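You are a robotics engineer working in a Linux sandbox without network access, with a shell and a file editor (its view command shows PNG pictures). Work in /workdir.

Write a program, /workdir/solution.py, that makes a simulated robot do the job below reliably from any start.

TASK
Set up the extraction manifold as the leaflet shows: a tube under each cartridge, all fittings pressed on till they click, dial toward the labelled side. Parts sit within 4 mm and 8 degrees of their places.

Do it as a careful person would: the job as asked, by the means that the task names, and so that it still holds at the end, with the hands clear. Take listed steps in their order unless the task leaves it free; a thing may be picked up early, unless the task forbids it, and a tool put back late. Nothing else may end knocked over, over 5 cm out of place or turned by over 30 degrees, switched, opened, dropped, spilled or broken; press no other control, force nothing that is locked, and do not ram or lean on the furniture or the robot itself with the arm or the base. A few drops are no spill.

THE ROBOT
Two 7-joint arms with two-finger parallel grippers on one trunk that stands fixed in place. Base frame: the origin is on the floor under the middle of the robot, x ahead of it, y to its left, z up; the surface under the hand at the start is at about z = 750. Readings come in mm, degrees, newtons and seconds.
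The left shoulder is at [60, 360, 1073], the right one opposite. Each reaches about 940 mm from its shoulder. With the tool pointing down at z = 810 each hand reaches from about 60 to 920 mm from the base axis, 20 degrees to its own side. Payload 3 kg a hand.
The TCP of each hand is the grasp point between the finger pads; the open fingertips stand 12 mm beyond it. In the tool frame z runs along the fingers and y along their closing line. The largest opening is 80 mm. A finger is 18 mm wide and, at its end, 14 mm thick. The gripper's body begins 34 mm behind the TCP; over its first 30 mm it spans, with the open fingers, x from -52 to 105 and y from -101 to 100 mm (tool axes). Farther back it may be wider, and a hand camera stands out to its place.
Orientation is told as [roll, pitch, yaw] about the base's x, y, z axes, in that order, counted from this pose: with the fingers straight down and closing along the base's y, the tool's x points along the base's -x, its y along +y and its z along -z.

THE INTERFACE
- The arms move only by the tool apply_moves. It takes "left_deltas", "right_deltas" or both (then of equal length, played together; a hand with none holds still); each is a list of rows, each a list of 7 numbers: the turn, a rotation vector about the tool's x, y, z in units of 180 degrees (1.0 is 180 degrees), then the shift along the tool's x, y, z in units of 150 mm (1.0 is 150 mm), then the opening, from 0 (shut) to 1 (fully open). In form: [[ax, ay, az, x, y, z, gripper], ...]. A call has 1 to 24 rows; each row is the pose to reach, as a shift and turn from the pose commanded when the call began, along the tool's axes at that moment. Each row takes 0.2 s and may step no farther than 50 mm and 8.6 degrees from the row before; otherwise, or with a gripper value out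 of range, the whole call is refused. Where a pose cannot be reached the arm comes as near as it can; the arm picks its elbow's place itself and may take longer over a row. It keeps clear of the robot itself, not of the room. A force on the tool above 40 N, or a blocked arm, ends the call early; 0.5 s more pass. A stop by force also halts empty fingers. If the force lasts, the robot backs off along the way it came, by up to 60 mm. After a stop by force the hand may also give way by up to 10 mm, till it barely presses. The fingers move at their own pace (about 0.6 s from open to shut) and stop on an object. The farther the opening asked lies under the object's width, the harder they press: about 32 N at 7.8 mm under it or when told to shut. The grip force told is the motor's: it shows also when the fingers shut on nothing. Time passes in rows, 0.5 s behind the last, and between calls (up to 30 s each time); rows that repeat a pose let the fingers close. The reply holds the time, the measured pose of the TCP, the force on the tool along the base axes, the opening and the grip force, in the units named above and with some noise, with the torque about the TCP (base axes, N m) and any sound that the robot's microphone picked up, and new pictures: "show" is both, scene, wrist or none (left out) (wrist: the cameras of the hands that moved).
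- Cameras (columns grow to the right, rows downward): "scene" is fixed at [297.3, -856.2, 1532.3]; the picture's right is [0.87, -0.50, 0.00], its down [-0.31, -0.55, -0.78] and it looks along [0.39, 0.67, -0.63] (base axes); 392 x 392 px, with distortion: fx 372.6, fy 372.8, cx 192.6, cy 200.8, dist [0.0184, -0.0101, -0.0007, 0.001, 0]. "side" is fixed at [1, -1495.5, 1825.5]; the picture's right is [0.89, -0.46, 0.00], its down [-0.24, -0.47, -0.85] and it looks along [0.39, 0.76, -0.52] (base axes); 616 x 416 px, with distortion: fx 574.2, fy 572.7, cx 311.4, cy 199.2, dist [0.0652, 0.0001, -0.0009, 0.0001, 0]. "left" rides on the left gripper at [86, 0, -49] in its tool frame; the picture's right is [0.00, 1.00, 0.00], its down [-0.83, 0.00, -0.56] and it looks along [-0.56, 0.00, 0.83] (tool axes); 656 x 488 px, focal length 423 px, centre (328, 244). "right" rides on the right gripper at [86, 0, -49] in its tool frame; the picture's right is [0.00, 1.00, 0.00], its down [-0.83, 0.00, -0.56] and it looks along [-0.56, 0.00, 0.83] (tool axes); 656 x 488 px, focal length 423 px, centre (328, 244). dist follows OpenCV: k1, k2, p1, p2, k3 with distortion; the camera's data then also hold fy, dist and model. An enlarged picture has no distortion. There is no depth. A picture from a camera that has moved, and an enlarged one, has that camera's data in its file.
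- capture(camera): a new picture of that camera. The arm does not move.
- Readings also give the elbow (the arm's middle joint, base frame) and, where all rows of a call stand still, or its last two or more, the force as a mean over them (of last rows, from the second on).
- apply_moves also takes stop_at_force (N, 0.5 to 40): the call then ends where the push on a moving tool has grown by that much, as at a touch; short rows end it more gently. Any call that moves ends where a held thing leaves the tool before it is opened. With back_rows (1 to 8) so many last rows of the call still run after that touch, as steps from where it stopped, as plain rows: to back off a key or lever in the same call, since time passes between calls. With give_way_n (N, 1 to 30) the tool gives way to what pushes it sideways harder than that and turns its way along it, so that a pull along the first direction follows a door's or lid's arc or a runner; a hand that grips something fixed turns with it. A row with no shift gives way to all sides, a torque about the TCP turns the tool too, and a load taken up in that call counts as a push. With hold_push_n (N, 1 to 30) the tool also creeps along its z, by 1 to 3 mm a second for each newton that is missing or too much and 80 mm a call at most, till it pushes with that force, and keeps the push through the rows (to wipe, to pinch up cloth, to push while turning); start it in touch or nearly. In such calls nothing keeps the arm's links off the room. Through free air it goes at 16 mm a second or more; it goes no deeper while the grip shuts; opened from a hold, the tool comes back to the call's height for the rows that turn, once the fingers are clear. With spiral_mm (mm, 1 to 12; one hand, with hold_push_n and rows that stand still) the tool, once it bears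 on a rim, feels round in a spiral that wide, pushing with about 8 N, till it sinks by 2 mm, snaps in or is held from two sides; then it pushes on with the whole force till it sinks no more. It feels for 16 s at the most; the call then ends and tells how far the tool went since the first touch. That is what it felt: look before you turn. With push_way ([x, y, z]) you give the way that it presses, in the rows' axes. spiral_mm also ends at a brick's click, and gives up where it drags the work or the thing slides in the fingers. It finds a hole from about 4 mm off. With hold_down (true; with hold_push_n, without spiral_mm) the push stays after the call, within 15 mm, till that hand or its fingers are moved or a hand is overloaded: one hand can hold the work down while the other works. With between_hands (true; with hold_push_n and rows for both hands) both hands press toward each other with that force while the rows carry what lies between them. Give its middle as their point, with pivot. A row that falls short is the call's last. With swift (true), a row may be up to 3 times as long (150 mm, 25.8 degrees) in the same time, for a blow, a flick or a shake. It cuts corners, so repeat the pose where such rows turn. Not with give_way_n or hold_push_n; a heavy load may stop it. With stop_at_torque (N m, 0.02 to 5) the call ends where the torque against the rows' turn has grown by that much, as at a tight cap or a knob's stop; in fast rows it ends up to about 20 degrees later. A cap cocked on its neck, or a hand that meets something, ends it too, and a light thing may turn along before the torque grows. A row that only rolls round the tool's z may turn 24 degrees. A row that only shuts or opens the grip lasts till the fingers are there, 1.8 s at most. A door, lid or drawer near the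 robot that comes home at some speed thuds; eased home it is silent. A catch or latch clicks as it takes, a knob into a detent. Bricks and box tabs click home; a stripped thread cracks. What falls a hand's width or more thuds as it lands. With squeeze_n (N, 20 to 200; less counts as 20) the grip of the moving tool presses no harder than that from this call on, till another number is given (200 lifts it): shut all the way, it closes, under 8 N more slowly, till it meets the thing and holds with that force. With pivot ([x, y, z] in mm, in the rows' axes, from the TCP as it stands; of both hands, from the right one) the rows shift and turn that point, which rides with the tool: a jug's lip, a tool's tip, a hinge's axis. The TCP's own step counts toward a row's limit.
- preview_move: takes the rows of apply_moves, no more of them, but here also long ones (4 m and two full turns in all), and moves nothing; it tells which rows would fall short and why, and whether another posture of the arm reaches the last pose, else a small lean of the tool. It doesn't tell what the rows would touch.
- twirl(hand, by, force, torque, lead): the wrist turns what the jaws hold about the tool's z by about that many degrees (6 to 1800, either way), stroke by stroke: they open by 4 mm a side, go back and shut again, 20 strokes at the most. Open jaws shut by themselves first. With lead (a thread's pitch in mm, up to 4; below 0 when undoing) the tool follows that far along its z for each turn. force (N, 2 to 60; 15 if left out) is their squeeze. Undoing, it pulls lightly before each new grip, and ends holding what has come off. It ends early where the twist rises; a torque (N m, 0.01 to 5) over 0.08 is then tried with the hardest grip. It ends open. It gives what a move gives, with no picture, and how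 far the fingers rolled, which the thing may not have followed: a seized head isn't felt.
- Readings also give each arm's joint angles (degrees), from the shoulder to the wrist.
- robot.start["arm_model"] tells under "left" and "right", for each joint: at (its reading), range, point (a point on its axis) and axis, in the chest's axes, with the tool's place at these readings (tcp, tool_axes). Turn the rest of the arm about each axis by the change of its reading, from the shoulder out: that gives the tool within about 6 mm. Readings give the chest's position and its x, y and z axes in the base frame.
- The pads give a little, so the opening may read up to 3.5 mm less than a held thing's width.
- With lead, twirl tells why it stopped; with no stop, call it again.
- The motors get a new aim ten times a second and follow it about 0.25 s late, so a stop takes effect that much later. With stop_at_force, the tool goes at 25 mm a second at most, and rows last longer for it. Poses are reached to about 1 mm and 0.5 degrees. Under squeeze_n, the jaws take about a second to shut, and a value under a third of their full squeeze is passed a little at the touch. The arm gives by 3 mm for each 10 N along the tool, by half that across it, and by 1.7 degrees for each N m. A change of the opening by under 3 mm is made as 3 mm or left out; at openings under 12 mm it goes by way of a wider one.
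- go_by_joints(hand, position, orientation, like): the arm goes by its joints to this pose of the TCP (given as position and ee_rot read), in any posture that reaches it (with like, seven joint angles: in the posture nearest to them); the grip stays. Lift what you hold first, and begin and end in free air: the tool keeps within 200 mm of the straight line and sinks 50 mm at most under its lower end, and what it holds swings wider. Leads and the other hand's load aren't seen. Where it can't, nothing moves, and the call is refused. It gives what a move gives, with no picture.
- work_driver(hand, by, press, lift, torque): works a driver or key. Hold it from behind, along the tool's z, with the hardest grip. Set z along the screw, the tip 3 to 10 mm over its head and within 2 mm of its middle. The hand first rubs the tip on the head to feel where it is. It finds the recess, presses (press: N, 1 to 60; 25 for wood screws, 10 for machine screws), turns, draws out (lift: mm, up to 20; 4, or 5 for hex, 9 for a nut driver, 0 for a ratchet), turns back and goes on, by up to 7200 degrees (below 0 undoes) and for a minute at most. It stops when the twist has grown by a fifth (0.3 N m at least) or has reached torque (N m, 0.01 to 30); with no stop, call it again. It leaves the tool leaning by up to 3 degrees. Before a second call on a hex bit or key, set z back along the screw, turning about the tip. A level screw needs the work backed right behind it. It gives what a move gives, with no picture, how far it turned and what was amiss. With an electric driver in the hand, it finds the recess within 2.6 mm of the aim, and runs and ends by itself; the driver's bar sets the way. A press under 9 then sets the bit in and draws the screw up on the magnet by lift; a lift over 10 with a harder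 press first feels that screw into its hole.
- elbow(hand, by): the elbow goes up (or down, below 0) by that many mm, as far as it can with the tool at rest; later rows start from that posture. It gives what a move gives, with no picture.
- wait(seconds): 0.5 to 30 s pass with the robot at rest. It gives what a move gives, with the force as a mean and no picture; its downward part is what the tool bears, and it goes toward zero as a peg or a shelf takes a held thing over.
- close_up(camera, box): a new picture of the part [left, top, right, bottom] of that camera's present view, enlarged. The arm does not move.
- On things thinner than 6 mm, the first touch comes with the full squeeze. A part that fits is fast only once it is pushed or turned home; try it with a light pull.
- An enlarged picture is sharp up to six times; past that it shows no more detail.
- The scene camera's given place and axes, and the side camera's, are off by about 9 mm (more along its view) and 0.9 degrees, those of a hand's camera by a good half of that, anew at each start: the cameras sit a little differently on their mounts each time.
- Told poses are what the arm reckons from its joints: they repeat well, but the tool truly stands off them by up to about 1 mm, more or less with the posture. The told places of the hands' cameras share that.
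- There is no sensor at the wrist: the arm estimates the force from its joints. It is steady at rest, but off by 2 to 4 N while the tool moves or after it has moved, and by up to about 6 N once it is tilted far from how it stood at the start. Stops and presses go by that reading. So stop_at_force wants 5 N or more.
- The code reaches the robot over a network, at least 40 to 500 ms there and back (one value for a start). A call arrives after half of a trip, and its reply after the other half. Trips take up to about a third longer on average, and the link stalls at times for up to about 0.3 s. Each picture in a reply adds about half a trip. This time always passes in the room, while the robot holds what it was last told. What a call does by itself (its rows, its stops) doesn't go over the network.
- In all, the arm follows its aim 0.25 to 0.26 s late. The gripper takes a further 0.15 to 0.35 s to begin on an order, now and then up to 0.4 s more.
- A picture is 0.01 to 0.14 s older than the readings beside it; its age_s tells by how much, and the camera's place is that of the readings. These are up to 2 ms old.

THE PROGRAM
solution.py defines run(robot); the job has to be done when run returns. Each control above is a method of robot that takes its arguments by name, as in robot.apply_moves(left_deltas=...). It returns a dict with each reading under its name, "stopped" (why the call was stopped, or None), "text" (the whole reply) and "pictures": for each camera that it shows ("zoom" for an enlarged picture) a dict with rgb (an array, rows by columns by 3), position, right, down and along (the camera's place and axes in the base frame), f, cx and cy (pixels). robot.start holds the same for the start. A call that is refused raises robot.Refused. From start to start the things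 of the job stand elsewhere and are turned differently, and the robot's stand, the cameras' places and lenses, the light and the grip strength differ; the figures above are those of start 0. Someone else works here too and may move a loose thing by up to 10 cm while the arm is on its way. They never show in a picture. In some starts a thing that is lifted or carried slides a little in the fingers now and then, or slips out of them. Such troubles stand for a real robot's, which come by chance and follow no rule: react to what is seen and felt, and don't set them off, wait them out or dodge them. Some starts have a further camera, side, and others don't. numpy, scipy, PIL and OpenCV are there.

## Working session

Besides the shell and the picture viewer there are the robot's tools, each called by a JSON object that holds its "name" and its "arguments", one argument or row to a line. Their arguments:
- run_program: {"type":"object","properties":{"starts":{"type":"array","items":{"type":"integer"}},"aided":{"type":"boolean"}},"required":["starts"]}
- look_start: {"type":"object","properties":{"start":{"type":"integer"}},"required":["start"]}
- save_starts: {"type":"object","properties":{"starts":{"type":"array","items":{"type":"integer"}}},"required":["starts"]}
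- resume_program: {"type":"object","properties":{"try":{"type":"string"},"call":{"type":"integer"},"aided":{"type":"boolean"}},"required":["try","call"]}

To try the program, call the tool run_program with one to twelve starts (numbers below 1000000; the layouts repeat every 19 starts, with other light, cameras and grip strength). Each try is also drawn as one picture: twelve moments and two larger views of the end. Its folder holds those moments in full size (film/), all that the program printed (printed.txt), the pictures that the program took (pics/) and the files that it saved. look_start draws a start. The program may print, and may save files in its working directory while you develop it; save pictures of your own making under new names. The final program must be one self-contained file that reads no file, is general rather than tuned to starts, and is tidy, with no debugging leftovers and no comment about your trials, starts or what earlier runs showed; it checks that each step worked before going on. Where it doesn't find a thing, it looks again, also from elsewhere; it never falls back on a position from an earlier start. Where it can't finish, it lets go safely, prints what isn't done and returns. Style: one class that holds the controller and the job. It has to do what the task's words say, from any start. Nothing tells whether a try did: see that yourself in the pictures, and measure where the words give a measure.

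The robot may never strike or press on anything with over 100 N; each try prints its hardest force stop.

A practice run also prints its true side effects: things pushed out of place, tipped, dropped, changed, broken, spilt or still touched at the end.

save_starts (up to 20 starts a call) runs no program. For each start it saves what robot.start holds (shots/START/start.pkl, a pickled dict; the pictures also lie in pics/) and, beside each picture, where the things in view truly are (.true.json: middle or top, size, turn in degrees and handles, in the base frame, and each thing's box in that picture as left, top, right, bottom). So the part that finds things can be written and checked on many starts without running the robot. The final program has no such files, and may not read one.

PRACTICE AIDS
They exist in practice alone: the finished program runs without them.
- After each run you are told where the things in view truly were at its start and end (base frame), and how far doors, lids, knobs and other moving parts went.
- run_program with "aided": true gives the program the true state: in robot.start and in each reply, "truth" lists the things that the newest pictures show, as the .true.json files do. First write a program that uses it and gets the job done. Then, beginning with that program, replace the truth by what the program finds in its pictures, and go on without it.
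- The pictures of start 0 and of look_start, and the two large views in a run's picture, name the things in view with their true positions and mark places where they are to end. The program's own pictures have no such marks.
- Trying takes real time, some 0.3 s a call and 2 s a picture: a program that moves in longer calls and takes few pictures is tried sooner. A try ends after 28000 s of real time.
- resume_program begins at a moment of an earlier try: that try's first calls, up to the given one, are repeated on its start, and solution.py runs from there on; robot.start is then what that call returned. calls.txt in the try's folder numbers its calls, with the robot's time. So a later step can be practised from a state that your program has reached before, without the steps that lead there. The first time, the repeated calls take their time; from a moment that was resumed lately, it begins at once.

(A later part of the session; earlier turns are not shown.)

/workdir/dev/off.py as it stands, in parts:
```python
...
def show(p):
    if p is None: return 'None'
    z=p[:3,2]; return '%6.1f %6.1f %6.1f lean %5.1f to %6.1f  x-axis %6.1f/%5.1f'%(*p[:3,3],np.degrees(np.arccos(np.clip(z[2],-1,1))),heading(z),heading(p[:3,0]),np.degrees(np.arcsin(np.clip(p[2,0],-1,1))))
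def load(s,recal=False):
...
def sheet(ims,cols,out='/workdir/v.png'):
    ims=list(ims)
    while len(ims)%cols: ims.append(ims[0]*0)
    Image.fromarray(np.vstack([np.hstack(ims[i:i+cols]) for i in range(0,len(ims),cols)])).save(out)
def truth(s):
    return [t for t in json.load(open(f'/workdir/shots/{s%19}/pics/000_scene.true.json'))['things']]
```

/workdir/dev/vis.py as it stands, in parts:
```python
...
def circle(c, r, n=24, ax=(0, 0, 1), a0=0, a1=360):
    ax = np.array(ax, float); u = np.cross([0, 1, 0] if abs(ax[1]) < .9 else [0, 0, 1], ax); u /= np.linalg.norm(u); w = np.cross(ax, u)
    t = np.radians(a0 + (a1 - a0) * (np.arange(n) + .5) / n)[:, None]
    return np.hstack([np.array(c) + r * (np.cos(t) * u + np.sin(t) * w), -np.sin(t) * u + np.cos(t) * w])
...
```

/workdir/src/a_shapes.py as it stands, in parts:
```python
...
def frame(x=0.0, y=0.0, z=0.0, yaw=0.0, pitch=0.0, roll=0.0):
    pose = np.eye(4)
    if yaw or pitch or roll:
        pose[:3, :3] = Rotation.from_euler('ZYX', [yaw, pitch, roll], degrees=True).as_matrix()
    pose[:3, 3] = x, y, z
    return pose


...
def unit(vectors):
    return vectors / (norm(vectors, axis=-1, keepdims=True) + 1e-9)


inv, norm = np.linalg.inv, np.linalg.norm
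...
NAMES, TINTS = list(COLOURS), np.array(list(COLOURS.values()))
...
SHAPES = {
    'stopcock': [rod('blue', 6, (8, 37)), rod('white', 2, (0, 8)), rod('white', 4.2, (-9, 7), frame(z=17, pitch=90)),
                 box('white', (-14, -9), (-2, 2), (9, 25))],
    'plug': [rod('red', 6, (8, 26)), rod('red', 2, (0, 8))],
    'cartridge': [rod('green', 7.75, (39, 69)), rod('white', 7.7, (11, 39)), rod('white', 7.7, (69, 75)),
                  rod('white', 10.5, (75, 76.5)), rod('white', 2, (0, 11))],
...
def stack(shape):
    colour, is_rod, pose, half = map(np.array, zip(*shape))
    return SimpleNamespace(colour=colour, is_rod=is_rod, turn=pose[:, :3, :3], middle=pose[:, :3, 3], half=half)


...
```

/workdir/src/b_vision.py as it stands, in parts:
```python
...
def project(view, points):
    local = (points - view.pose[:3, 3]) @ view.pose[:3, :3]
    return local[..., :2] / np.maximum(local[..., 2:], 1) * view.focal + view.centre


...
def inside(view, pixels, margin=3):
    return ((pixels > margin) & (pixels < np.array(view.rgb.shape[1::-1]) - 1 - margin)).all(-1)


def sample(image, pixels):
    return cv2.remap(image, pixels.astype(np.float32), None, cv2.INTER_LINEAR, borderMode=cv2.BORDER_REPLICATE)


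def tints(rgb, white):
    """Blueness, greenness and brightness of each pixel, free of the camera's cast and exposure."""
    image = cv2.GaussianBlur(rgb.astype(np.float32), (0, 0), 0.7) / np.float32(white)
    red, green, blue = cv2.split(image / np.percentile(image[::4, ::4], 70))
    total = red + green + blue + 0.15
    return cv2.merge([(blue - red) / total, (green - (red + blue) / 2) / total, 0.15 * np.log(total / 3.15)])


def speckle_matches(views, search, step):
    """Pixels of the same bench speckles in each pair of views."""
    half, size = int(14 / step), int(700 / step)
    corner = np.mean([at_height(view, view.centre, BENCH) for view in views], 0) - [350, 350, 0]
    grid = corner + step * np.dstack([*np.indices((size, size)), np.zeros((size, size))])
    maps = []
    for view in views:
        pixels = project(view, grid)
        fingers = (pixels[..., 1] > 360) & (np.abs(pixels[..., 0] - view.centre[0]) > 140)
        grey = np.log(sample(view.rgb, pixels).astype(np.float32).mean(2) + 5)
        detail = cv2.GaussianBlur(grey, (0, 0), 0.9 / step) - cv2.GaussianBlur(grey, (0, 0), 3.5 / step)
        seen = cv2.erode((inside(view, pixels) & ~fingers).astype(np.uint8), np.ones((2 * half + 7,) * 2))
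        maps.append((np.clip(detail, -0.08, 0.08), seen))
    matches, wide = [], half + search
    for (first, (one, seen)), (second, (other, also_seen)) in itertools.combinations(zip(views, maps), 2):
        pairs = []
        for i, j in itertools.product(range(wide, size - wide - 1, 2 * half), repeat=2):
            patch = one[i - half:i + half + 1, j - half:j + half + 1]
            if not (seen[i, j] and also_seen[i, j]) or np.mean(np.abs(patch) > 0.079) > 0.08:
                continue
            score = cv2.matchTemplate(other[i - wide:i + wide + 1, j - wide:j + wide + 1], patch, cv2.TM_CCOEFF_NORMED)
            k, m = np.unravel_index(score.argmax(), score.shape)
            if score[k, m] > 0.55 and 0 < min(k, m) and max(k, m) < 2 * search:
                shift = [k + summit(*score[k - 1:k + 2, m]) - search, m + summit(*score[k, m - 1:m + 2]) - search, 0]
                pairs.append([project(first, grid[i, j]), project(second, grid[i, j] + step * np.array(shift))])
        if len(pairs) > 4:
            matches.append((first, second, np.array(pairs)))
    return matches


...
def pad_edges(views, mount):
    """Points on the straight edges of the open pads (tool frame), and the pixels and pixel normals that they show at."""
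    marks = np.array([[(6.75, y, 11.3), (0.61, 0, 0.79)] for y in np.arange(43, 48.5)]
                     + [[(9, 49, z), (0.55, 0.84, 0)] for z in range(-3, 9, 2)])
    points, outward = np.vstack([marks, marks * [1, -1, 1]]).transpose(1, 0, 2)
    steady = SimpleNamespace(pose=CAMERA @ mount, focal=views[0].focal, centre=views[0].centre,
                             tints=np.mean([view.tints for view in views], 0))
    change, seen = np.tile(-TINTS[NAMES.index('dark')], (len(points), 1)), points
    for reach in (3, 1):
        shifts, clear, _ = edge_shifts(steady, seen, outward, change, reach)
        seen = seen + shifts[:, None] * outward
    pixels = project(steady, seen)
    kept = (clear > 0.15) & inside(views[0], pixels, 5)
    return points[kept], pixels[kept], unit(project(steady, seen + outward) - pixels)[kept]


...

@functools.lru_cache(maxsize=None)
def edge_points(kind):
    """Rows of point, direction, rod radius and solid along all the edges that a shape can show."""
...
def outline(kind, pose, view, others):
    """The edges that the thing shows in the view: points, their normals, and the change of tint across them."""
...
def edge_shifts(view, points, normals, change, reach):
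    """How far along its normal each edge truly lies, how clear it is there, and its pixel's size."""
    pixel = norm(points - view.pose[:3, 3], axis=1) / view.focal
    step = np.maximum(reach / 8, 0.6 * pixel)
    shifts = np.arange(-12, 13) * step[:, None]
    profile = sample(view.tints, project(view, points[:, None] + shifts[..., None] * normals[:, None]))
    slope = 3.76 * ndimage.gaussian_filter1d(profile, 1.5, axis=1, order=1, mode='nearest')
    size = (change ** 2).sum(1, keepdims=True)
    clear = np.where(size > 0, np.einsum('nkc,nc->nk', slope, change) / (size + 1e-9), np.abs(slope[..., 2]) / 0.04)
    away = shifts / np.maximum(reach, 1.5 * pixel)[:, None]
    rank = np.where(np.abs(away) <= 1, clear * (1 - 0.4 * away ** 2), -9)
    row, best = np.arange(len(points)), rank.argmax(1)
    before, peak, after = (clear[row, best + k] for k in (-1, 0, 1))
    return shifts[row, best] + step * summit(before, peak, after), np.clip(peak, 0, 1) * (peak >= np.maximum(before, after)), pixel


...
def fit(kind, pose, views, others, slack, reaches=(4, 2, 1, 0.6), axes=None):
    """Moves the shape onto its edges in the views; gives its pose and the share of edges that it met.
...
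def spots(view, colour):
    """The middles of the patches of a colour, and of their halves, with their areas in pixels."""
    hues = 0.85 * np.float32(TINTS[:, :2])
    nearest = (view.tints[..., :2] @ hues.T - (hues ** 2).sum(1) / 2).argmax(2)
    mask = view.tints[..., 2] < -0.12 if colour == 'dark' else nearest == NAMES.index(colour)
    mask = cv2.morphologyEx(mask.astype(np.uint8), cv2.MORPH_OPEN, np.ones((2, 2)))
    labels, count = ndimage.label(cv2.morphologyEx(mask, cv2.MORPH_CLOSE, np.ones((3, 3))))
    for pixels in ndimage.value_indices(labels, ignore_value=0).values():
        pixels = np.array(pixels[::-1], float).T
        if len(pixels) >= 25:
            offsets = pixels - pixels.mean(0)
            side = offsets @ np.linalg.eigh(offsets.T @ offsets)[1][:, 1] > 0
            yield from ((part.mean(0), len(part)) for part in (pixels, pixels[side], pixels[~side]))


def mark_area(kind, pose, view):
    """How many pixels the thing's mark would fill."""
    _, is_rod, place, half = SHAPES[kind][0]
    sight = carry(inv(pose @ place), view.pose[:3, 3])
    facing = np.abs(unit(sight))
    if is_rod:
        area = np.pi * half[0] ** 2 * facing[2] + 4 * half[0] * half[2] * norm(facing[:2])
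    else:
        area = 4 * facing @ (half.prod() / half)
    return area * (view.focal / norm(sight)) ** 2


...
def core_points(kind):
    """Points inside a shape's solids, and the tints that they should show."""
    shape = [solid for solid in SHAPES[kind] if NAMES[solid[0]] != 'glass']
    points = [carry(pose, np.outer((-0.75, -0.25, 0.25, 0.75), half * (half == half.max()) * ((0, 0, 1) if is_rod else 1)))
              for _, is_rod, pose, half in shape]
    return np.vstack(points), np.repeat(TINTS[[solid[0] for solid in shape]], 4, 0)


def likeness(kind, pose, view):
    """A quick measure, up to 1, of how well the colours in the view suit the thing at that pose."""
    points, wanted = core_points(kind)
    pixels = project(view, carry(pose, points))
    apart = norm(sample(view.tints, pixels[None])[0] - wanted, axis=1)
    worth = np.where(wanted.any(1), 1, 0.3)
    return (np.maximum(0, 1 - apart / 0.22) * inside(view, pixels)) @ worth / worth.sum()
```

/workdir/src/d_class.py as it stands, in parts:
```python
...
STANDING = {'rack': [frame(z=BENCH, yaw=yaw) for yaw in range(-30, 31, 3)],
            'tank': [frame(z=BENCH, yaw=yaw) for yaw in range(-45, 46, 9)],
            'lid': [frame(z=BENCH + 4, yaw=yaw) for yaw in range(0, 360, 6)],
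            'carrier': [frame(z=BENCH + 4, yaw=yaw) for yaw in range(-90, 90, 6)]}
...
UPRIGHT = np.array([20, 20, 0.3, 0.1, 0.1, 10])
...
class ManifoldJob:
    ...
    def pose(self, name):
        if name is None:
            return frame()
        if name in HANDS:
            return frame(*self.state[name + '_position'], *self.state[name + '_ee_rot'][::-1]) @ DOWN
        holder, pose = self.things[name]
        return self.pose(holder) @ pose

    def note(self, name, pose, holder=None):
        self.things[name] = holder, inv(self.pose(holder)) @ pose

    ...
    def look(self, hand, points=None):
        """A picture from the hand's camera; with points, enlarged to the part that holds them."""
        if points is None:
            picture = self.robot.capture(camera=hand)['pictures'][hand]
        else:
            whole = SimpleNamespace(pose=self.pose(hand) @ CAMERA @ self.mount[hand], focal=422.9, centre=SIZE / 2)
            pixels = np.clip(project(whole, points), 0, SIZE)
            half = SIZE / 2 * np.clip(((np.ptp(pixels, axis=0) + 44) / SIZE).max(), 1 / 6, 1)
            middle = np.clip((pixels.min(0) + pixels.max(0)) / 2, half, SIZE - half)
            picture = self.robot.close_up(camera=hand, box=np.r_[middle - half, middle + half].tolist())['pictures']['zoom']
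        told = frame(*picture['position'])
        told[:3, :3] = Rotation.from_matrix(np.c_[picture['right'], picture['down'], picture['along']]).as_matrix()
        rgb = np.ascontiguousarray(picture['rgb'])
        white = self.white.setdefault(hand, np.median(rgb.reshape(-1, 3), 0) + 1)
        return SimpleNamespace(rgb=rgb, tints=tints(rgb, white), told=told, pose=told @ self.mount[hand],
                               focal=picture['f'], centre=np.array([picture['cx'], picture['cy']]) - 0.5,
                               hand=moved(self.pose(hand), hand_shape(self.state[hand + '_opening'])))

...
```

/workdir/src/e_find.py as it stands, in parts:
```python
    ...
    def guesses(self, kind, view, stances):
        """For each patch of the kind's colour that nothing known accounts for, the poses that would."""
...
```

```bash
cd /workdir && cat src/e_find.py dev/off.py t11.py dev/x_survey.py
```

```text
    def refit(self, name, views, slack, reaches=(4, 2, 1, 0.6)):
        """Fits a known thing anew; tells whether it was seen."""
        pose, score = fit(kind_of(name), self.pose(name), views, self.shapes([name]), slack, reaches)
        if score >= SEEN:
            self.note(name, pose, self.things[name][0])
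        return score >= SEEN

    def add(self, kind, pose, holder=None):
        names = (kind if kind not in RACK_SEATS else f'{kind} {number}' for number in itertools.count(1))
        self.note(next(name for name in names if name not in self.things), pose, holder)

    def count(self, kind):
        return sum(kind_of(name) == kind for name in self.things)

    def within_work(self, pose):
        """Whether a place is on the part of the bench that the job takes up."""
        if 'rack' not in self.things:
            return 250 < pose[0, 3] < 1000 and abs(pose[1, 3]) < 800
        x, y, _ = carry(inv(self.pose('rack')), pose[:3, 3])
        return -170 < x < 215 and -850 < y < 380

    def guesses(self, kind, view, stances):
        """For each patch of the kind's colour that nothing known accounts for, the poses that would."""
        colour = SHAPES[kind][0][0]
        solids = stack(view.hand + self.shapes())
        for pixel, area in spots(view, NAMES[colour]):
            rays = at_height(view, pixel + 3 * np.array([[0, 0], [1, 0], [-1, 0], [0, 1], [0, -1]]), BENCH)
            met, _ = cast(solids, view.pose[:3, 3], rays)
            if (solids.colour[met[met >= 0]] == colour).any():
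                continue
            marks = [(stance @ SHAPES[kind][0][2])[:3, 3] for stance in stances]
            poses = [frame(*at_height(view, pixel, mark[2]) - mark) @ stance for mark, stance in zip(marks, stances)]
            poses = [pose for pose in poses if 0.35 < area / mark_area(kind, pose, view) < 1.5 and self.within_work(pose)]
            if poses:
                yield poses

    def find(self, kind, number, views, stances, slack):
        """Adds things of a kind until there are that many: clear fits at once, fair ones if no view has better."""
        shape, found = 'filled rack' if kind == 'rack' else kind, []
        for view, least in [(view, SURE) for view in views] + [(None, SEEN)]:
            if self.count(kind) >= number:
                return
            known = self.shapes()
            for poses in self.guesses(shape, view, stances) if view else ():
                likely = sorted(poses, key=lambda pose: -likeness(shape, pose, view))[:5]
                pose, score = best_fit(shape, likely, [view], known, slack, (7, 3.5, 2))
                if score > 0.6 * SEEN:
                    found.append(fit(shape, pose, views, known, slack, (4, 2, 1)))
            for pose, score in sorted(found, key=lambda each: -each[1]):
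                mark = (pose @ SHAPES[kind][0][2])[:3, 3]
                if score >= least and self.count(kind) < number and self.vacant(mark):
                    self.log('found', kind, pose, score)
                    self.add(kind, pose)

    def vacant(self, point):
        return room_around(np.array([[*point, 0]]), self.obstacles(), 3) >= 3

    def find_all(self, views):
        """Finds what is not yet known, and takes what lies loose as unknown."""
        for name in self.held_by(None) + self.held_by('rack'):
            if kind_of(name) in RACK_SEATS:
                del self.things[name]
        for kind, stances in STANDING.items():
            self.find(kind, 1, views, stances, UPRIGHT)
        for kind, seats in RACK_SEATS.items():
            for seat in seats if 'rack' in self.things else ():
                spins = range(0, 360, 45) if kind == 'stopcock' else (0,)
                poses = [self.pose('rack') @ seat @ frame(yaw=spin) for spin in spins]
                if max(likeness(kind, pose, view) for pose in poses for view in views) > 0.3:
                    pose, score = best_fit(kind, poses, views, self.shapes(), SEATED)
                    self.log('seated', kind, pose, score)
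                    if score >= SEEN:
                        self.add(kind, pose, 'rack')
        for kind, number in NEEDED.items():
            stances = [frame(z=BENCH, yaw=yaw) @ stance for yaw in range(0, 360, 15) for stance in LYING[kind]]
            self.find(kind, number, views, stances, LOOSE)
import pickle,time,sys,glob,json,os,re
from PIL import Image
import numpy as np
np.set_printoptions(suppress=True,precision=2,linewidth=200)
exec(''.join(open(f).read() for f in sorted(glob.glob('/workdir/src/*.py'))))
def show(p):
    if p is None: return 'None'
    z=p[:3,2]; return '%6.1f %6.1f %6.1f lean %5.1f to %6.1f  x-axis %6.1f/%5.1f'%(*p[:3,3],np.degrees(np.arccos(np.clip(z[2],-1,1))),heading(z),heading(p[:3,0]),np.degrees(np.arcsin(np.clip(p[2,0],-1,1))))
def load(s,recal=False):
    views,st,last,m=pickle.load(open(f'/workdir/dev/sv{s}.pkl','rb'))
    job=ManifoldJob(SimpleNamespace(start=st)); job.state=last
    for h in HANDS:
        job.white[h]=np.median(views[h][0].rgb.reshape(-1,3),0)+1
        for v in views[h]: v.tints=tints(v.rgb,job.white[h])
        if recal: m[h]=camera_mount(views[h])
        job.mount[h]=m[h]
    if recal:
        pickle.dump(({h:[SimpleNamespace(**{k:x for k,x in vars(v).items() if k!='tints'}) for v in views[h]] for h in HANDS},st,last,m),open(f'/workdir/dev/sv{s}.pkl','wb'))
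    return job,[v for p in zip(views['left'],views['right']) for v in p]
def draw(job,v,names=None,sc=1):
    im=cv2.resize(v.rgb,None,fx=sc,fy=sc,interpolation=cv2.INTER_CUBIC)
    for n in names or job.things:
        P,N,ch=outline(kind_of(n),job.pose(n),v,v.hand+job.shapes([n]))
        for u,c in zip(project(v,P),ch): cv2.circle(im,tuple(np.round(((u+.5)*sc-.5)*8).astype(int).tolist()),6,(255,0,255) if c.any() else (255,255,0),-1,cv2.LINE_AA,3)
    return im[::-1,::-1]
def sheet(ims,cols,out='/workdir/v.png'):
    ims=list(ims)
    while len(ims)%cols: ims.append(ims[0]*0)
    Image.fromarray(np.vstack([np.hstack(ims[i:i+cols]) for i in range(0,len(ims),cols)])).save(out)
def truth(s):
    return [t for t in json.load(open(f'/workdir/shots/{s%19}/pics/000_scene.true.json'))['things']]
exec(open('/workdir/dev/off.py').read())
verbose=len(sys.argv)==2
for s in map(int,sys.argv[1:]):
    job,V=load(s); L=[]
    ManifoldJob.log=lambda self,a,k,p,sc: (L.append((a,k,sc)),verbose and print(a,k,show(p),round(sc,2)))
    t0=time.time(); job.find_all(V); 
    print(s,'t',round(time.time()-t0,1),{k:job.count(k) for k in NEEDED},' '.join('%s%s:%.2f'%('*'*(a=='seated'),k[:4],sc) for a,k,sc in L))
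    pickle.dump(job.things,open(f'dev/th{s}.pkl','wb'))
    if verbose: sheet([draw(job,v) for v in V[:6]],3)

import pickle
def run(robot):
    job = ManifoldJob(robot)
    views = job.overview()
    for vs in views.values():
        for v in vs: del v.tints
    pickle.dump((views, {k: v for k, v in robot.start.items() if k != 'pictures'}, {k: v for k, v in job.state.items() if k != 'pictures'}), open('survey.pkl', 'wb'))
```

```bash
cd /workdir && cat > t12.py <<'EOF'
exec(open('/workdir/dev/off.py').read())
s=int(sys.argv[1])
job,V=load(s)
sheet([v.rgb[::-1,::-1] for v in V[:6]],3)
for t in truth(s): print(t)
EOF
python3 t12.py 0 | cut -c1-220
```

```text
{'name': 'glass manifold tank', 'centre': [772.0, -186.0, 811.0], 'size': [232.0, 96.0, 122.0], 'yaw': -94.0, 'tilt': 0, 'foot_top_z': [750.0, 872.0], 'box': [189, 179, 255, 263]}
{'name': 'white tube carrier', 'centre': [681.0, -486.0, 805.0], 'size': [194.0, 79.0, 102.0], 'yaw': -93.0, 'tilt': 0, 'foot_top_z': [754.0, 856.0], 'box': [219, 274, 292, 365]}
{'name': 'white manifold lid', 'centre': [796.0, -493.0, 775.0], 'size': [216.0, 101.0, 42.0], 'yaw': -93.0, 'tilt': 0, 'foot_top_z': [754.0, 796.0], 'box': [251, 262, 341, 347]}
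{'name': 'amber test tube', 'centre': [796.0, 194.0, 804.0], 'size': [16.0, 16.0, 100.0], 'yaw': -90.0, 'tilt': 0, 'foot_top_z': [754.0, 854.0], 'box': [163, 142, 169, 160]}
{'name': 'amber test tube', 'centre': [796.0, 152.0, 804.0], 'size': [16.0, 16.0, 100.0], 'yaw': -90.0, 'tilt': 0, 'foot_top_z': [754.0, 854.0], 'box': [169, 148, 174, 165]}
{'name': 'amber test tube', 'centre': [796.0, 110.0, 804.0], 'size': [16.0, 16.0, 100.0], 'yaw': -90.0, 'tilt': 0, 'foot_top_z': [754.0, 854.0], 'box': [175, 153, 179, 171]}
{'name': 'amber test tube', 'centre': [796.0, 68.0, 804.0], 'size': [16.0, 16.0, 100.0], 'yaw': -90.0, 'tilt': 0, 'foot_top_z': [754.0, 854.0], 'box': [180, 160, 185, 177]}
{'name': 'amber test tube', 'centre': [796.0, 26.0, 804.0], 'size': [16.0, 16.0, 100.0], 'yaw': -90.0, 'tilt': 0, 'foot_top_z': [754.0, 854.0], 'box': [186, 165, 192, 184]}
{'name': 'blue stopcock', 'centre': [662.0, 274.0, 755.0], 'size': [12.0, 21.0, 37.0], 'yaw': 30.0, 'tilt': 90, 'foot_top_z': [747.0, 763.0], 'box': [120, 164, 128, 170]}
{'name': 'green sorbent cartridge', 'centre': [587.0, -226.0, 759.0], 'size': [21.0, 21.0, 76.0], 'yaw': -54.0, 'tilt': 87, 'foot_top_z': [747.0, 771.0], 'box': [152, 254, 179, 268]}
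{'name': 'blue stopcock', 'centre': [595.0, 26.0, 755.0], 'size': [12.0, 21.0, 37.0], 'yaw': -19.0, 'tilt': 90, 'foot_top_z': [747.0, 763.0], 'box': [130, 206, 137, 215]}
{'name': 'green sorbent cartridge', 'centre': [587.0, 83.0, 759.0], 'size': [21.0, 21.0, 76.0], 'yaw': -179.0, 'tilt': 87, 'foot_top_z': [747.0, 771.0], 'box': [114, 193, 137, 205]}
{'name': 'blue stopcock', 'centre': [622.0, 159.0, 755.0], 'size': [12.0, 21.0, 37.0], 'yaw': 12.0, 'tilt': 90, 'foot_top_z': [747.0, 763.0], 'box': [122, 183, 129, 190]}
{'name': 'green sorbent cartridge', 'centre': [730.0, 110.0, 792.0], 'size': [21.0, 21.0, 76.0], 'yaw': -90.0, 'tilt': 0, 'foot_top_z': [754.0, 831.0], 'box': [156, 164, 163, 179]}
{'name': 'blue stopcock', 'centre': [637.0, -125.0, 755.0], 'size': [12.0, 21.0, 37.0], 'yaw': 107.0, 'tilt': 90, 'foot_top_z': [747.0, 763.0], 'box': [162, 230, 174, 239]}
{'name': 'green sorbent cartridge', 'centre': [730.0, 68.0, 792.0], 'size': [21.0, 21.0, 76.0], 'yaw': -90.0, 'tilt': 0, 'foot_top_z': [754.0, 831.0], 'box': [162, 170, 168, 185]}
```

View /workdir/v.png

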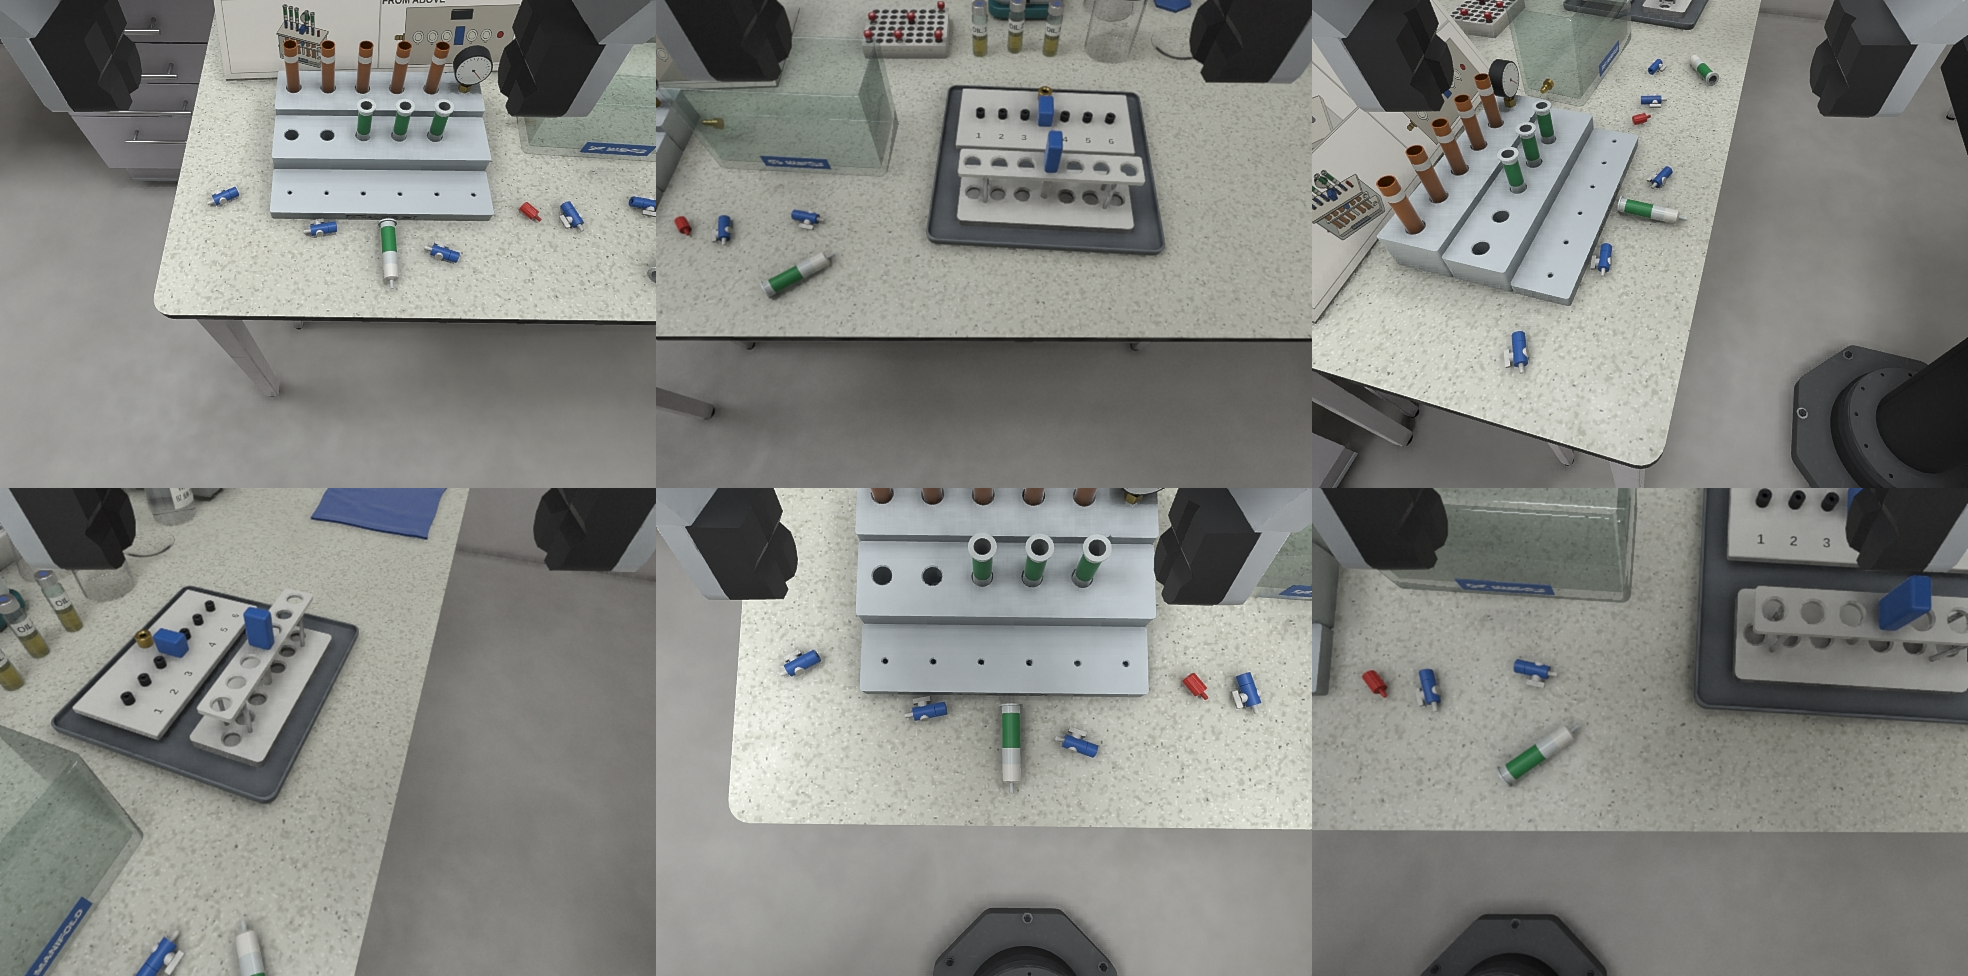

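```bash
cd /workdir && cat > t13.py <<'EOF'
exec(open('/workdir/dev/off.py').read())
job,V=load(0)
T={'filled rack':frame(796-134.3,26-42,750),'lid':frame(796,-493,754,-3),'carrier':frame(681,-486,754,-3)}
for k,p in T.items():
    t0=time.time(); q,sc=fit(k,p,V,[],UPRIGHT,(4,2,1)); print(k,show(q),round(sc,2),round(time.time()-t0,2))
    for i,v in enumerate(V):
        q,sc=fit(k,p,[v],[],UPRIGHT,(7,3.5,2))
        if sc>0: print('  ',i,show(q),round(sc,2),'like',round(likeness(k,p,v),2))
    job.note(k,p)
    st=STANDING[k.split()[-1]]
    job.things={}
    for i,v in enumerate(V):
        g=list(job.guesses(k,v,st))
        print('  guesses',i,len(g),[ (np.round(ps[len(ps)//2][:2,3]).tolist(),len(ps)) for ps in g][:8])
EOF
python3 t13.py
```

```text
filled rack  662.7  -16.0  750.0 lean   0.0 to   14.7  x-axis   -0.1/ -0.0 0.32 0.2
   0  662.8  -16.1  750.0 lean   0.0 to  -80.8  x-axis   -0.4/ -0.0 0.35 like 0.6
   1  648.9  -20.3  750.0 lean   0.0 to  -80.8  x-axis   -0.4/ -0.0 0.35 like 0.0
   2  661.7  -16.4  750.0 lean   0.0 to -110.9  x-axis   -0.5/  0.0 0.35 like 0.6
   4  661.8  -15.9  750.0 lean   0.0 to   28.7  x-axis   -0.1/ -0.0 0.55 like 0.32
   6  662.7  -16.2  750.0 lean   0.0 to  -42.1  x-axis   -0.1/ -0.0 0.37 like 0.53
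   7  660.6  -18.6  750.0 lean   0.0 to -131.5  x-axis   -1.1/  0.0 0.37 like 0.15
   8  662.8  -16.0  750.1 lean   0.0 to  -78.7  x-axis   -0.1/ -0.0 0.51 like 0.28
  guesses 0 6 [([664.0, 27.0], 21), ([662.0, 153.0], 21), ([665.0, -16.0], 21), ([664.0, 110.0], 21), ([666.0, 69.0], 21), ([707.0, -29.0], 21)]
  guesses 1 0 []
  guesses 2 14 [([662.0, 153.0], 21), ([671.0, 146.0], 21), ([652.0, 160.0], 21), ([663.0, 110.0], 21), ([672.0, 102.0], 21), ([699.0, 125.0], 21), ([666.0, 65.0], 21), ([699.0, 78.0], 21)]
  guesses 3 0 []
  guesses 4 0 []
  guesses 5 0 []
  guesses 6 10 [([667.0, -13.0], 21), ([694.0, -4.0], 21), ([666.0, 28.0], 21), ([697.0, 42.0], 21), ([662.0, 69.0], 21), ([662.0, 111.0], 21), ([697.0, 90.0], 21), ([661.0, 152.0], 21)]
  guesses 7 0 []
  guesses 8 1 [([348.0, -54.0], 21)]
  guesses 9 1 [([342.0, -345.0], 21)]
lid  794.8 -495.0  754.0 lean   0.0 to  -90.5  x-axis   -3.4/ -0.0 0.36 0.05
   1  795.4 -496.2  754.0 lean   0.0 to   78.3  x-axis   -3.4/ -0.0 0.38 like 0.85
   3  796.3 -497.3  754.0 lean   0.0 to   84.8  x-axis   -3.5/ -0.0 0.37 like 0.77
   5  795.6 -496.5  754.0 lean   0.0 to   92.2  x-axis   -3.6/  0.0 0.66 like 0.65
   7  794.9 -494.5  754.0 lean   0.0 to   94.8  x-axis   -3.5/  0.0 0.45 like 0.52
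   9  795.0 -494.9  754.0 lean   0.0 to  119.8  x-axis   -4.4/  0.0 0.54 like 0.67
  guesses 0 9 [([578.0, 31.0], 8), ([606.0, 154.0], 2), ([627.0, -108.0], 60), ([642.0, -187.0], 60), ([645.0, 261.0], 2), ([716.0, -182.0], 60), ([715.0, -203.0], 60), ([716.0, -163.0], 60)]
  guesses 1 10 [([624.0, -148.0], 32), ([638.0, -229.0], 12), ([730.0, -500.0], 60), ([745.0, -503.0], 60), ([715.0, -497.0], 60), ([714.0, -202.0], 60), ([715.0, -182.0], 6), ([795.0, -495.0], 60)]
  guesses 2 3 [([652.0, 277.0], 24), ([636.0, -88.0], 2), ([649.0, -168.0], 4)]
  guesses 3 10 [([647.0, -216.0], 60), ([717.0, -209.0], 60), ([715.0, -222.0], 36), ([718.0, -196.0], 30), ([797.0, -498.0], 58), ([787.0, -497.0], 60), ([807.0, -499.0], 60), ([715.0, -551.0], 38)]
  guesses 4 4 [([589.0, 30.0], 60), ([617.0, 152.0], 60), ([637.0, -108.0], 60), ([656.0, 257.0], 60)]
  guesses 5 5 [([636.0, -142.0], 60), ([650.0, -222.0], 36), ([713.0, -534.0], 60), ([697.0, -515.0], 60), ([720.0, -198.0], 60)]
  guesses 6 2 [([585.0, 17.0], 60), ([612.0, 139.0], 2)]
  guesses 7 6 [([717.0, -465.0], 42), ([729.0, -461.0], 60), ([705.0, -470.0], 60), ([794.0, -493.0], 46), ([806.0, -494.0], 60), ([783.0, -493.0], 60)]
  guesses 8 3 [([597.0, 147.0], 4), ([617.0, -101.0], 60), ([705.0, -158.0], 8)]
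  guesses 9 4 [([627.0, -222.0], 2), ([705.0, -200.0], 60), ([704.0, -219.0], 60), ([707.0, -180.0], 60)]
carrier  681.3 -487.6  754.0 lean   0.0 to   80.4  x-axis   -3.2/ -0.0 0.26 0.05
   1  682.3 -488.0  754.0 lean   0.0 to   81.9  x-axis   -3.5/ -0.0 0.3 like 0.61
   3  681.5 -487.4  754.0 lean   0.0 to  -22.4  x-axis   -2.8/ -0.0 0.33 like 0.74
   5  681.2 -487.9  754.0 lean   0.0 to   31.0  x-axis   -3.4/ -0.0 0.33 like 0.59
   7  680.1 -487.6  754.0 lean   0.0 to  102.9  x-axis   -3.7/  0.0 0.31 like 0.78
   9  685.5 -489.2  754.0 lean   0.0 to   32.3  x-axis    0.1/ -0.0 0.21 like 0.13
  guesses 0 7 [([552.0, 47.0], 1), ([594.0, -73.0], 8), ([607.0, -141.0], 12), ([671.0, -137.0], 30), ([670.0, -155.0], 30), ([671.0, -120.0], 30), ([840.0, -2.0], 1)]
  guesses 1 14 [([591.0, -186.0], 3), ([603.0, -256.0], 1), ([682.0, -489.0], 30), ([695.0, -491.0], 12), ([669.0, -486.0], 8), ([668.0, -232.0], 30), ([738.0, -485.0], 30), ([749.0, -486.0], 6)]
  guesses 2 1 [([631.0, 296.0], 3)]
  guesses 3 10 [([627.0, -213.0], 30), ([684.0, -207.0], 30), ([683.0, -219.0], 3), ([685.0, -196.0], 3), ([751.0, -448.0], 30), ([743.0, -447.0], 30), ([760.0, -449.0], 30), ([683.0, -492.0], 29)]
  guesses 4 4 [([585.0, 42.0], 30), ([609.0, 145.0], 30), ([626.0, -75.0], 28), ([642.0, 234.0], 9)]
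  guesses 5 5 [([625.0, -168.0], 7), ([636.0, -236.0], 6), ([689.0, -498.0], 30), ([676.0, -482.0], 30), ([695.0, -216.0], 12)]
  guesses 6 1 [([575.0, 6.0], 30)]
  guesses 7 6 [([681.0, -486.0], 29), ([691.0, -482.0], 30), ([671.0, -489.0], 30), ([746.0, -509.0], 30), ([755.0, -509.0], 30), ([737.0, -509.0], 30)]
  guesses 8 1 [([565.0, -54.0], 1)]
  guesses 9 3 [([627.0, -220.0], 30), ([626.0, -235.0], 1), ([628.0, -206.0], 3)]
```

```bash
cd /workdir && cat >> dev/off.py <<'EOF'
def detail(kind,pose,v,others,reach=1,size=(490,365),pad=12):
    P,N,ch=outline(kind,pose,v,v.hand+others)
    if not len(P): return np.zeros((size[1],size[0],3),np.uint8)
    sh,cl,px=edge_shifts(v,P,N,ch,reach)
    U=project(v,P); U2=project(v,P+sh[:,None]*N)
    lo,hi=U.min(0)-pad,U.max(0)+pad; sc=min(size[0]/(hi-lo)[0],size[1]/(hi-lo)[1]); o=(lo+hi)/2-np.array(size)/2/sc
    im=cv2.warpAffine(v.rgb,np.array([[sc,0,-o[0]*sc],[0,sc,-o[1]*sc]]),size,flags=cv2.INTER_CUBIC)
    for u,u2,c,k in zip(U,U2,cl,ch):
        col=(0,255,0) if c>0.3 else (255,255,0) if c>0.1 else (255,0,0)
        a,b=[tuple(np.round((w-o)*sc*8).astype(int).tolist()) for w in (u,u2)]
        cv2.line(im,a,b,col,1,cv2.LINE_AA,3); cv2.circle(im,a,12 if k.any() else 6,col,-1,cv2.LINE_AA,3)
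    return np.ascontiguousarray(im[::-1,::-1])
EOF
cat > t13.py <<'EOF'
exec(open('/workdir/dev/off.py').read())
job,V=load(0)
T={'filled rack':frame(796-134.3,26-42,750),'lid':frame(796,-493,754,-3),'carrier':frame(681,-486,754,-3)}
ims=[]
for (k,p),vs in zip(T.items(),((0,2,4),(1,3,7),(1,3,5))):
    q,sc=fit(k,p,V,[],UPRIGHT,(4,2,1))
    for i in vs: ims.append(detail(k,q,V[i],[],1.5,(650,420)))
sheet(ims,3)
EOF
python3 t13.py
```

```text
(no output)
```

View /workdir/v.png

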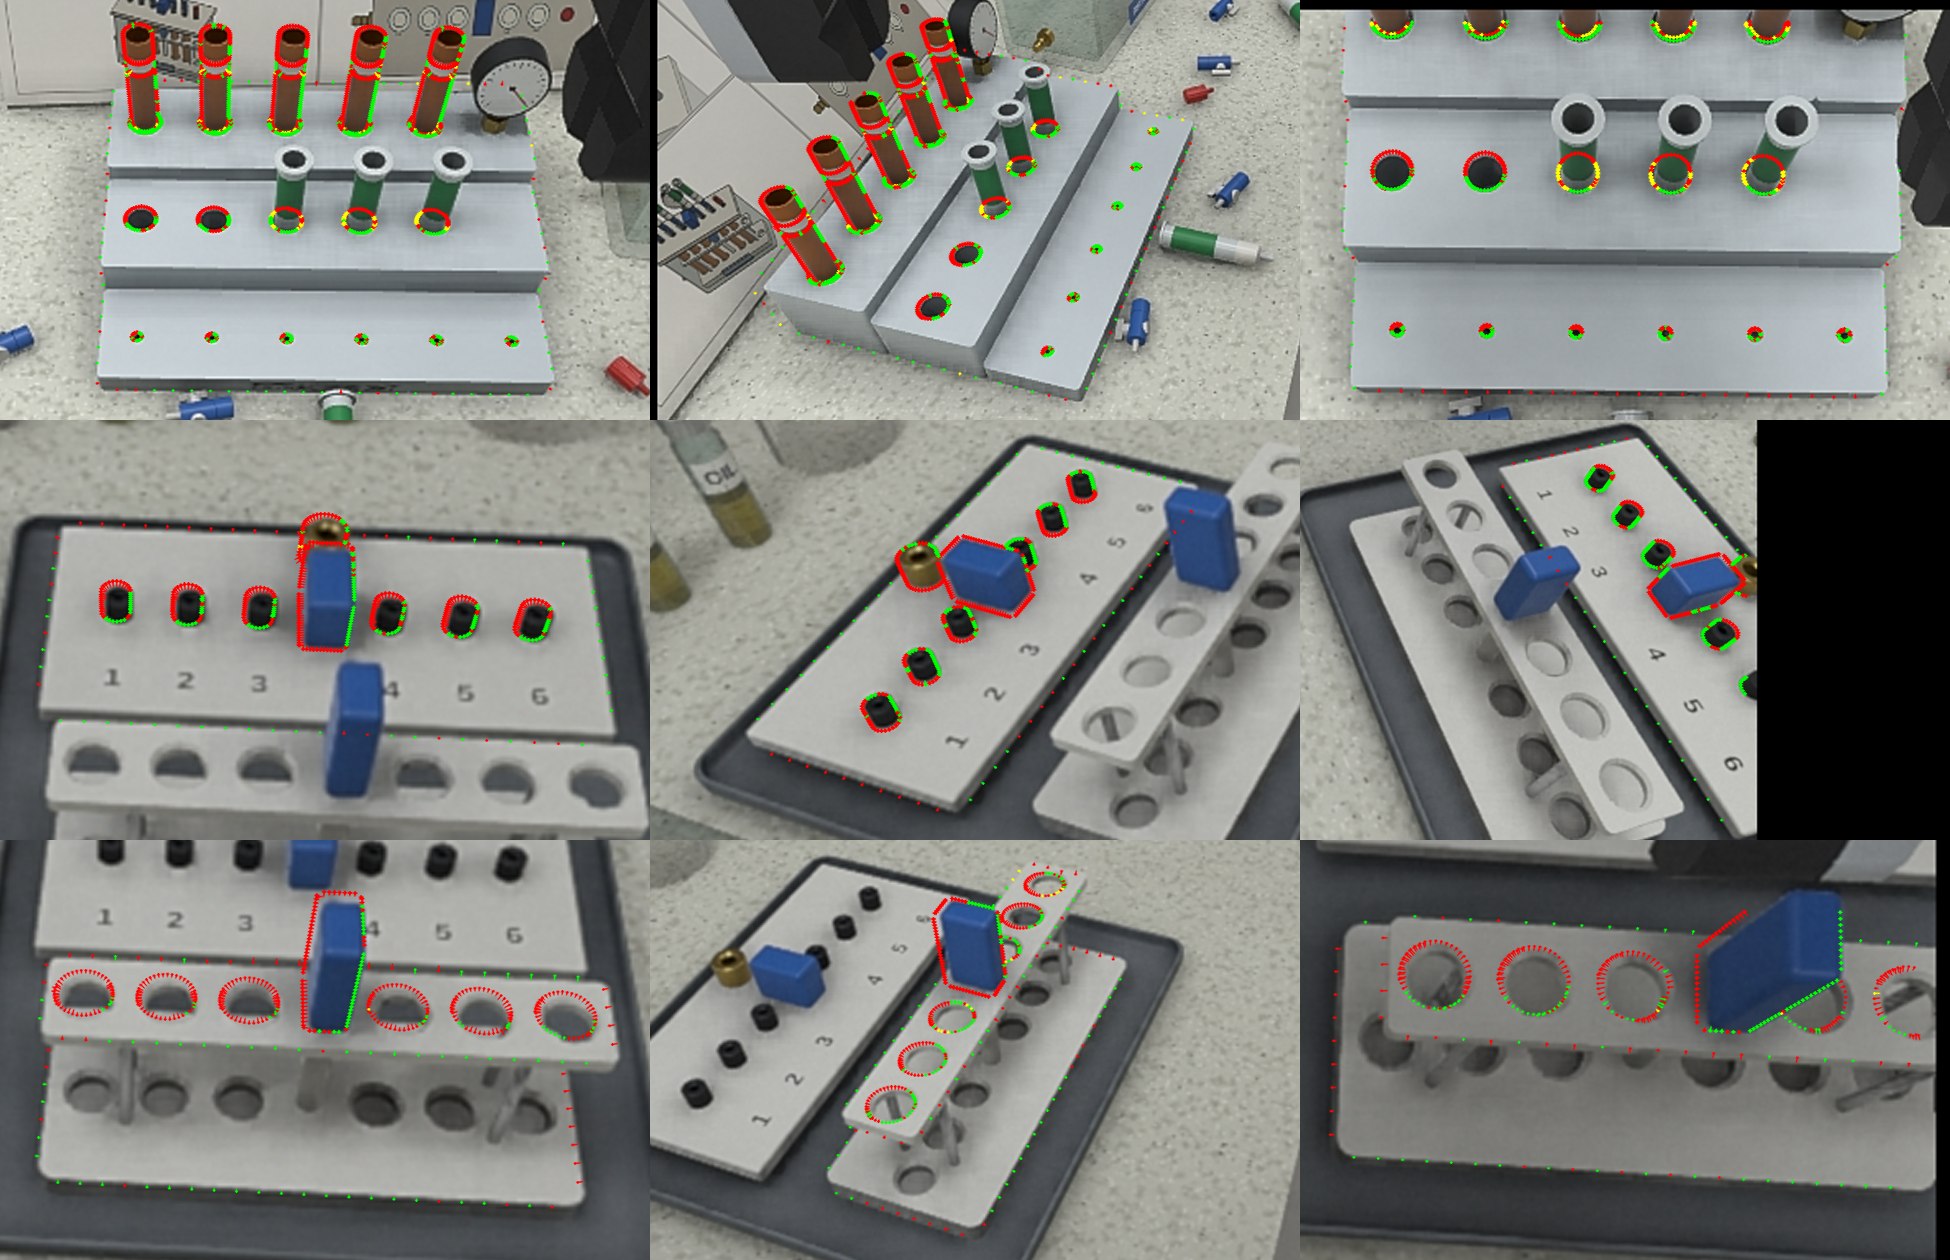

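```bash
cd /workdir && python3 - <<'EOF'
import re
p='src/b_vision.py'; s=open(p).read()
a=s.index('def tints(rgb, white):'); b=s.index('def speckle_matches')
s=s[:a]+'''def balanced(rgb, white):
    """The picture without the camera's cast and exposure."""
    image = cv2.GaussianBlur(rgb.astype(np.float32), (0, 0), 0.7) / np.float32(white)
    return image / np.percentile(image[::4, ::4], 70)


def tints(colours):
    """Blueness, greenness and brightness."""
    red, green, blue = np.moveaxis(colours, -1, 0)
    total = red + green + blue + 0.15
    return np.stack([(blue - red) / total, (green - (red + blue) / 2) / total, 0.15 * np.log(total / 3.15)], -1)


'''+s[b:]
s=s.replace("tints=np.mean([view.tints for view in views], 0))","image=np.mean([view.image for view in views], 0))")
s=s.replace("""    profile = sample(view.tints, project(view, points[:, None] + shifts[..., None] * normals[:, None]))
    slope = 3.76 * ndimage.gaussian_filter1d(profile, 1.5, axis=1, order=1, mode='nearest')
""","""    profile = sample(view.image, project(view, points[:, None] + shifts[..., None] * normals[:, None]))
    mean = profile.mean(1, keepdims=True)
    evenly = 10 * tints(mean + (profile - mean) / 10)  # linear in the colours, so that blur doesn't shift an edge
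    slope = 3.76 * ndimage.gaussian_filter1d(evenly, 1.5, axis=1, order=1, mode='nearest')
""")
s=s.replace("""    hues = 0.85 * np.float32(TINTS[:, :2])
    nearest = (view.tints[..., :2] @ hues.T - (hues ** 2).sum(1) / 2).argmax(2)
    mask = view.tints[..., 2] < -0.12 if colour == 'dark' else nearest == NAMES.index(colour)
    mask = cv2.morphologyEx(mask.astype(np.uint8), cv2.MORPH_OPEN, np.ones((2, 2)))
    labels, count = ndimage.label""","""    if not hasattr(view, 'classes'):
        tint, hues = tints(view.image), 0.85 * np.float32(TINTS[:, :2])
        nearest = (tint[..., :2] @ hues.T - (hues ** 2).sum(1) / 2).argmax(2)
        view.classes = np.where((nearest == 0) & (tint[..., 2] < -0.12), NAMES.index('dark'), nearest)
    mask = cv2.morphologyEx((view.classes == NAMES.index(colour)).astype(np.uint8), cv2.MORPH_OPEN, np.ones((2, 2)))
    labels, _ = ndimage.label""")
a=s.index('def mark_area'); b=s.index('@functools.lru_cache(maxsize=None)\ndef core_points')
s=s[:a]+'''def mark_areas(kind, poses, view):
    """How many pixels the thing's mark would fill at each of the poses."""
    _, is_rod, place, half = SHAPES[kind][0]
    sight = (inv(poses @ place) @ view.pose[:, 3])[:, :3]
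    facing = np.abs(unit(sight))
    if is_rod:
        area = np.pi * half[0] ** 2 * facing[:, 2] + 4 * half[0] * half[2] * norm(facing[:, :2], axis=1)
    else:
        area = 4 * facing @ (half.prod() / half)
    return area * (view.focal / norm(sight, axis=1)) ** 2


'''+s[b:]
a=s.index('def likeness')
s=s[:a]+'''def likeness(kind, poses, view):
    """A quick measure, up to 1, of how well the colours in the view suit the thing at each of the poses."""
    points, wanted = core_points(kind)
    pixels = project(view, points @ poses[:, :3, :3].transpose(0, 2, 1) + poses[:, None, :3, 3])
    apart = norm(tints(sample(view.image, pixels)) - wanted, axis=2)
    worth = np.where(wanted.any(1), 1, 0.3)
    return (np.maximum(0, 1 - apart / 0.22) * inside(view, pixels)) @ worth / worth.sum()

'''
open(p,'w').write(s)
p='src/d_class.py'; s=open(p).read()
s=s.replace("tints=tints(rgb, white)","image=balanced(rgb, white)")
open(p,'w').write(s)
p='dev/off.py'; s=open(p).read()
s=s.replace("v.tints=tints(v.rgb,job.white[h])","v.image=balanced(v.rgb,job.white[h])").replace("if k!='tints'","if k not in('image','tints','classes')")
s=s.replace("(w-o)*sc*8","(w-o)*sc*8")
open(p,'w').write(s)
p='dev/x_survey.py'; s=open(p).read()
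s=s.replace("del v.tints","del v.image"); open(p,'w').write(s)
p='t13.py'; s=open(p).read()
s=s.replace("    for i in vs:","    print(k,show(q),sc)\n    for i in vs:").replace("job,V=load(0)","job,V=load(0,True)"); open(p,'w').write(s)
EOF
python3 t13.py
```

```text
filled rack  662.0  -16.2  750.0 lean   0.0 to  -37.7  x-axis   -0.1/ -0.0 0.4184911896168891
lid  794.1 -495.3  754.0 lean   0.0 to   10.7  x-axis   -3.3/ -0.0 0.4332868324949894
carrier  681.4 -488.1  754.0 lean   0.0 to   42.3  x-axis   -3.1/ -0.0 0.2923040560415616
```

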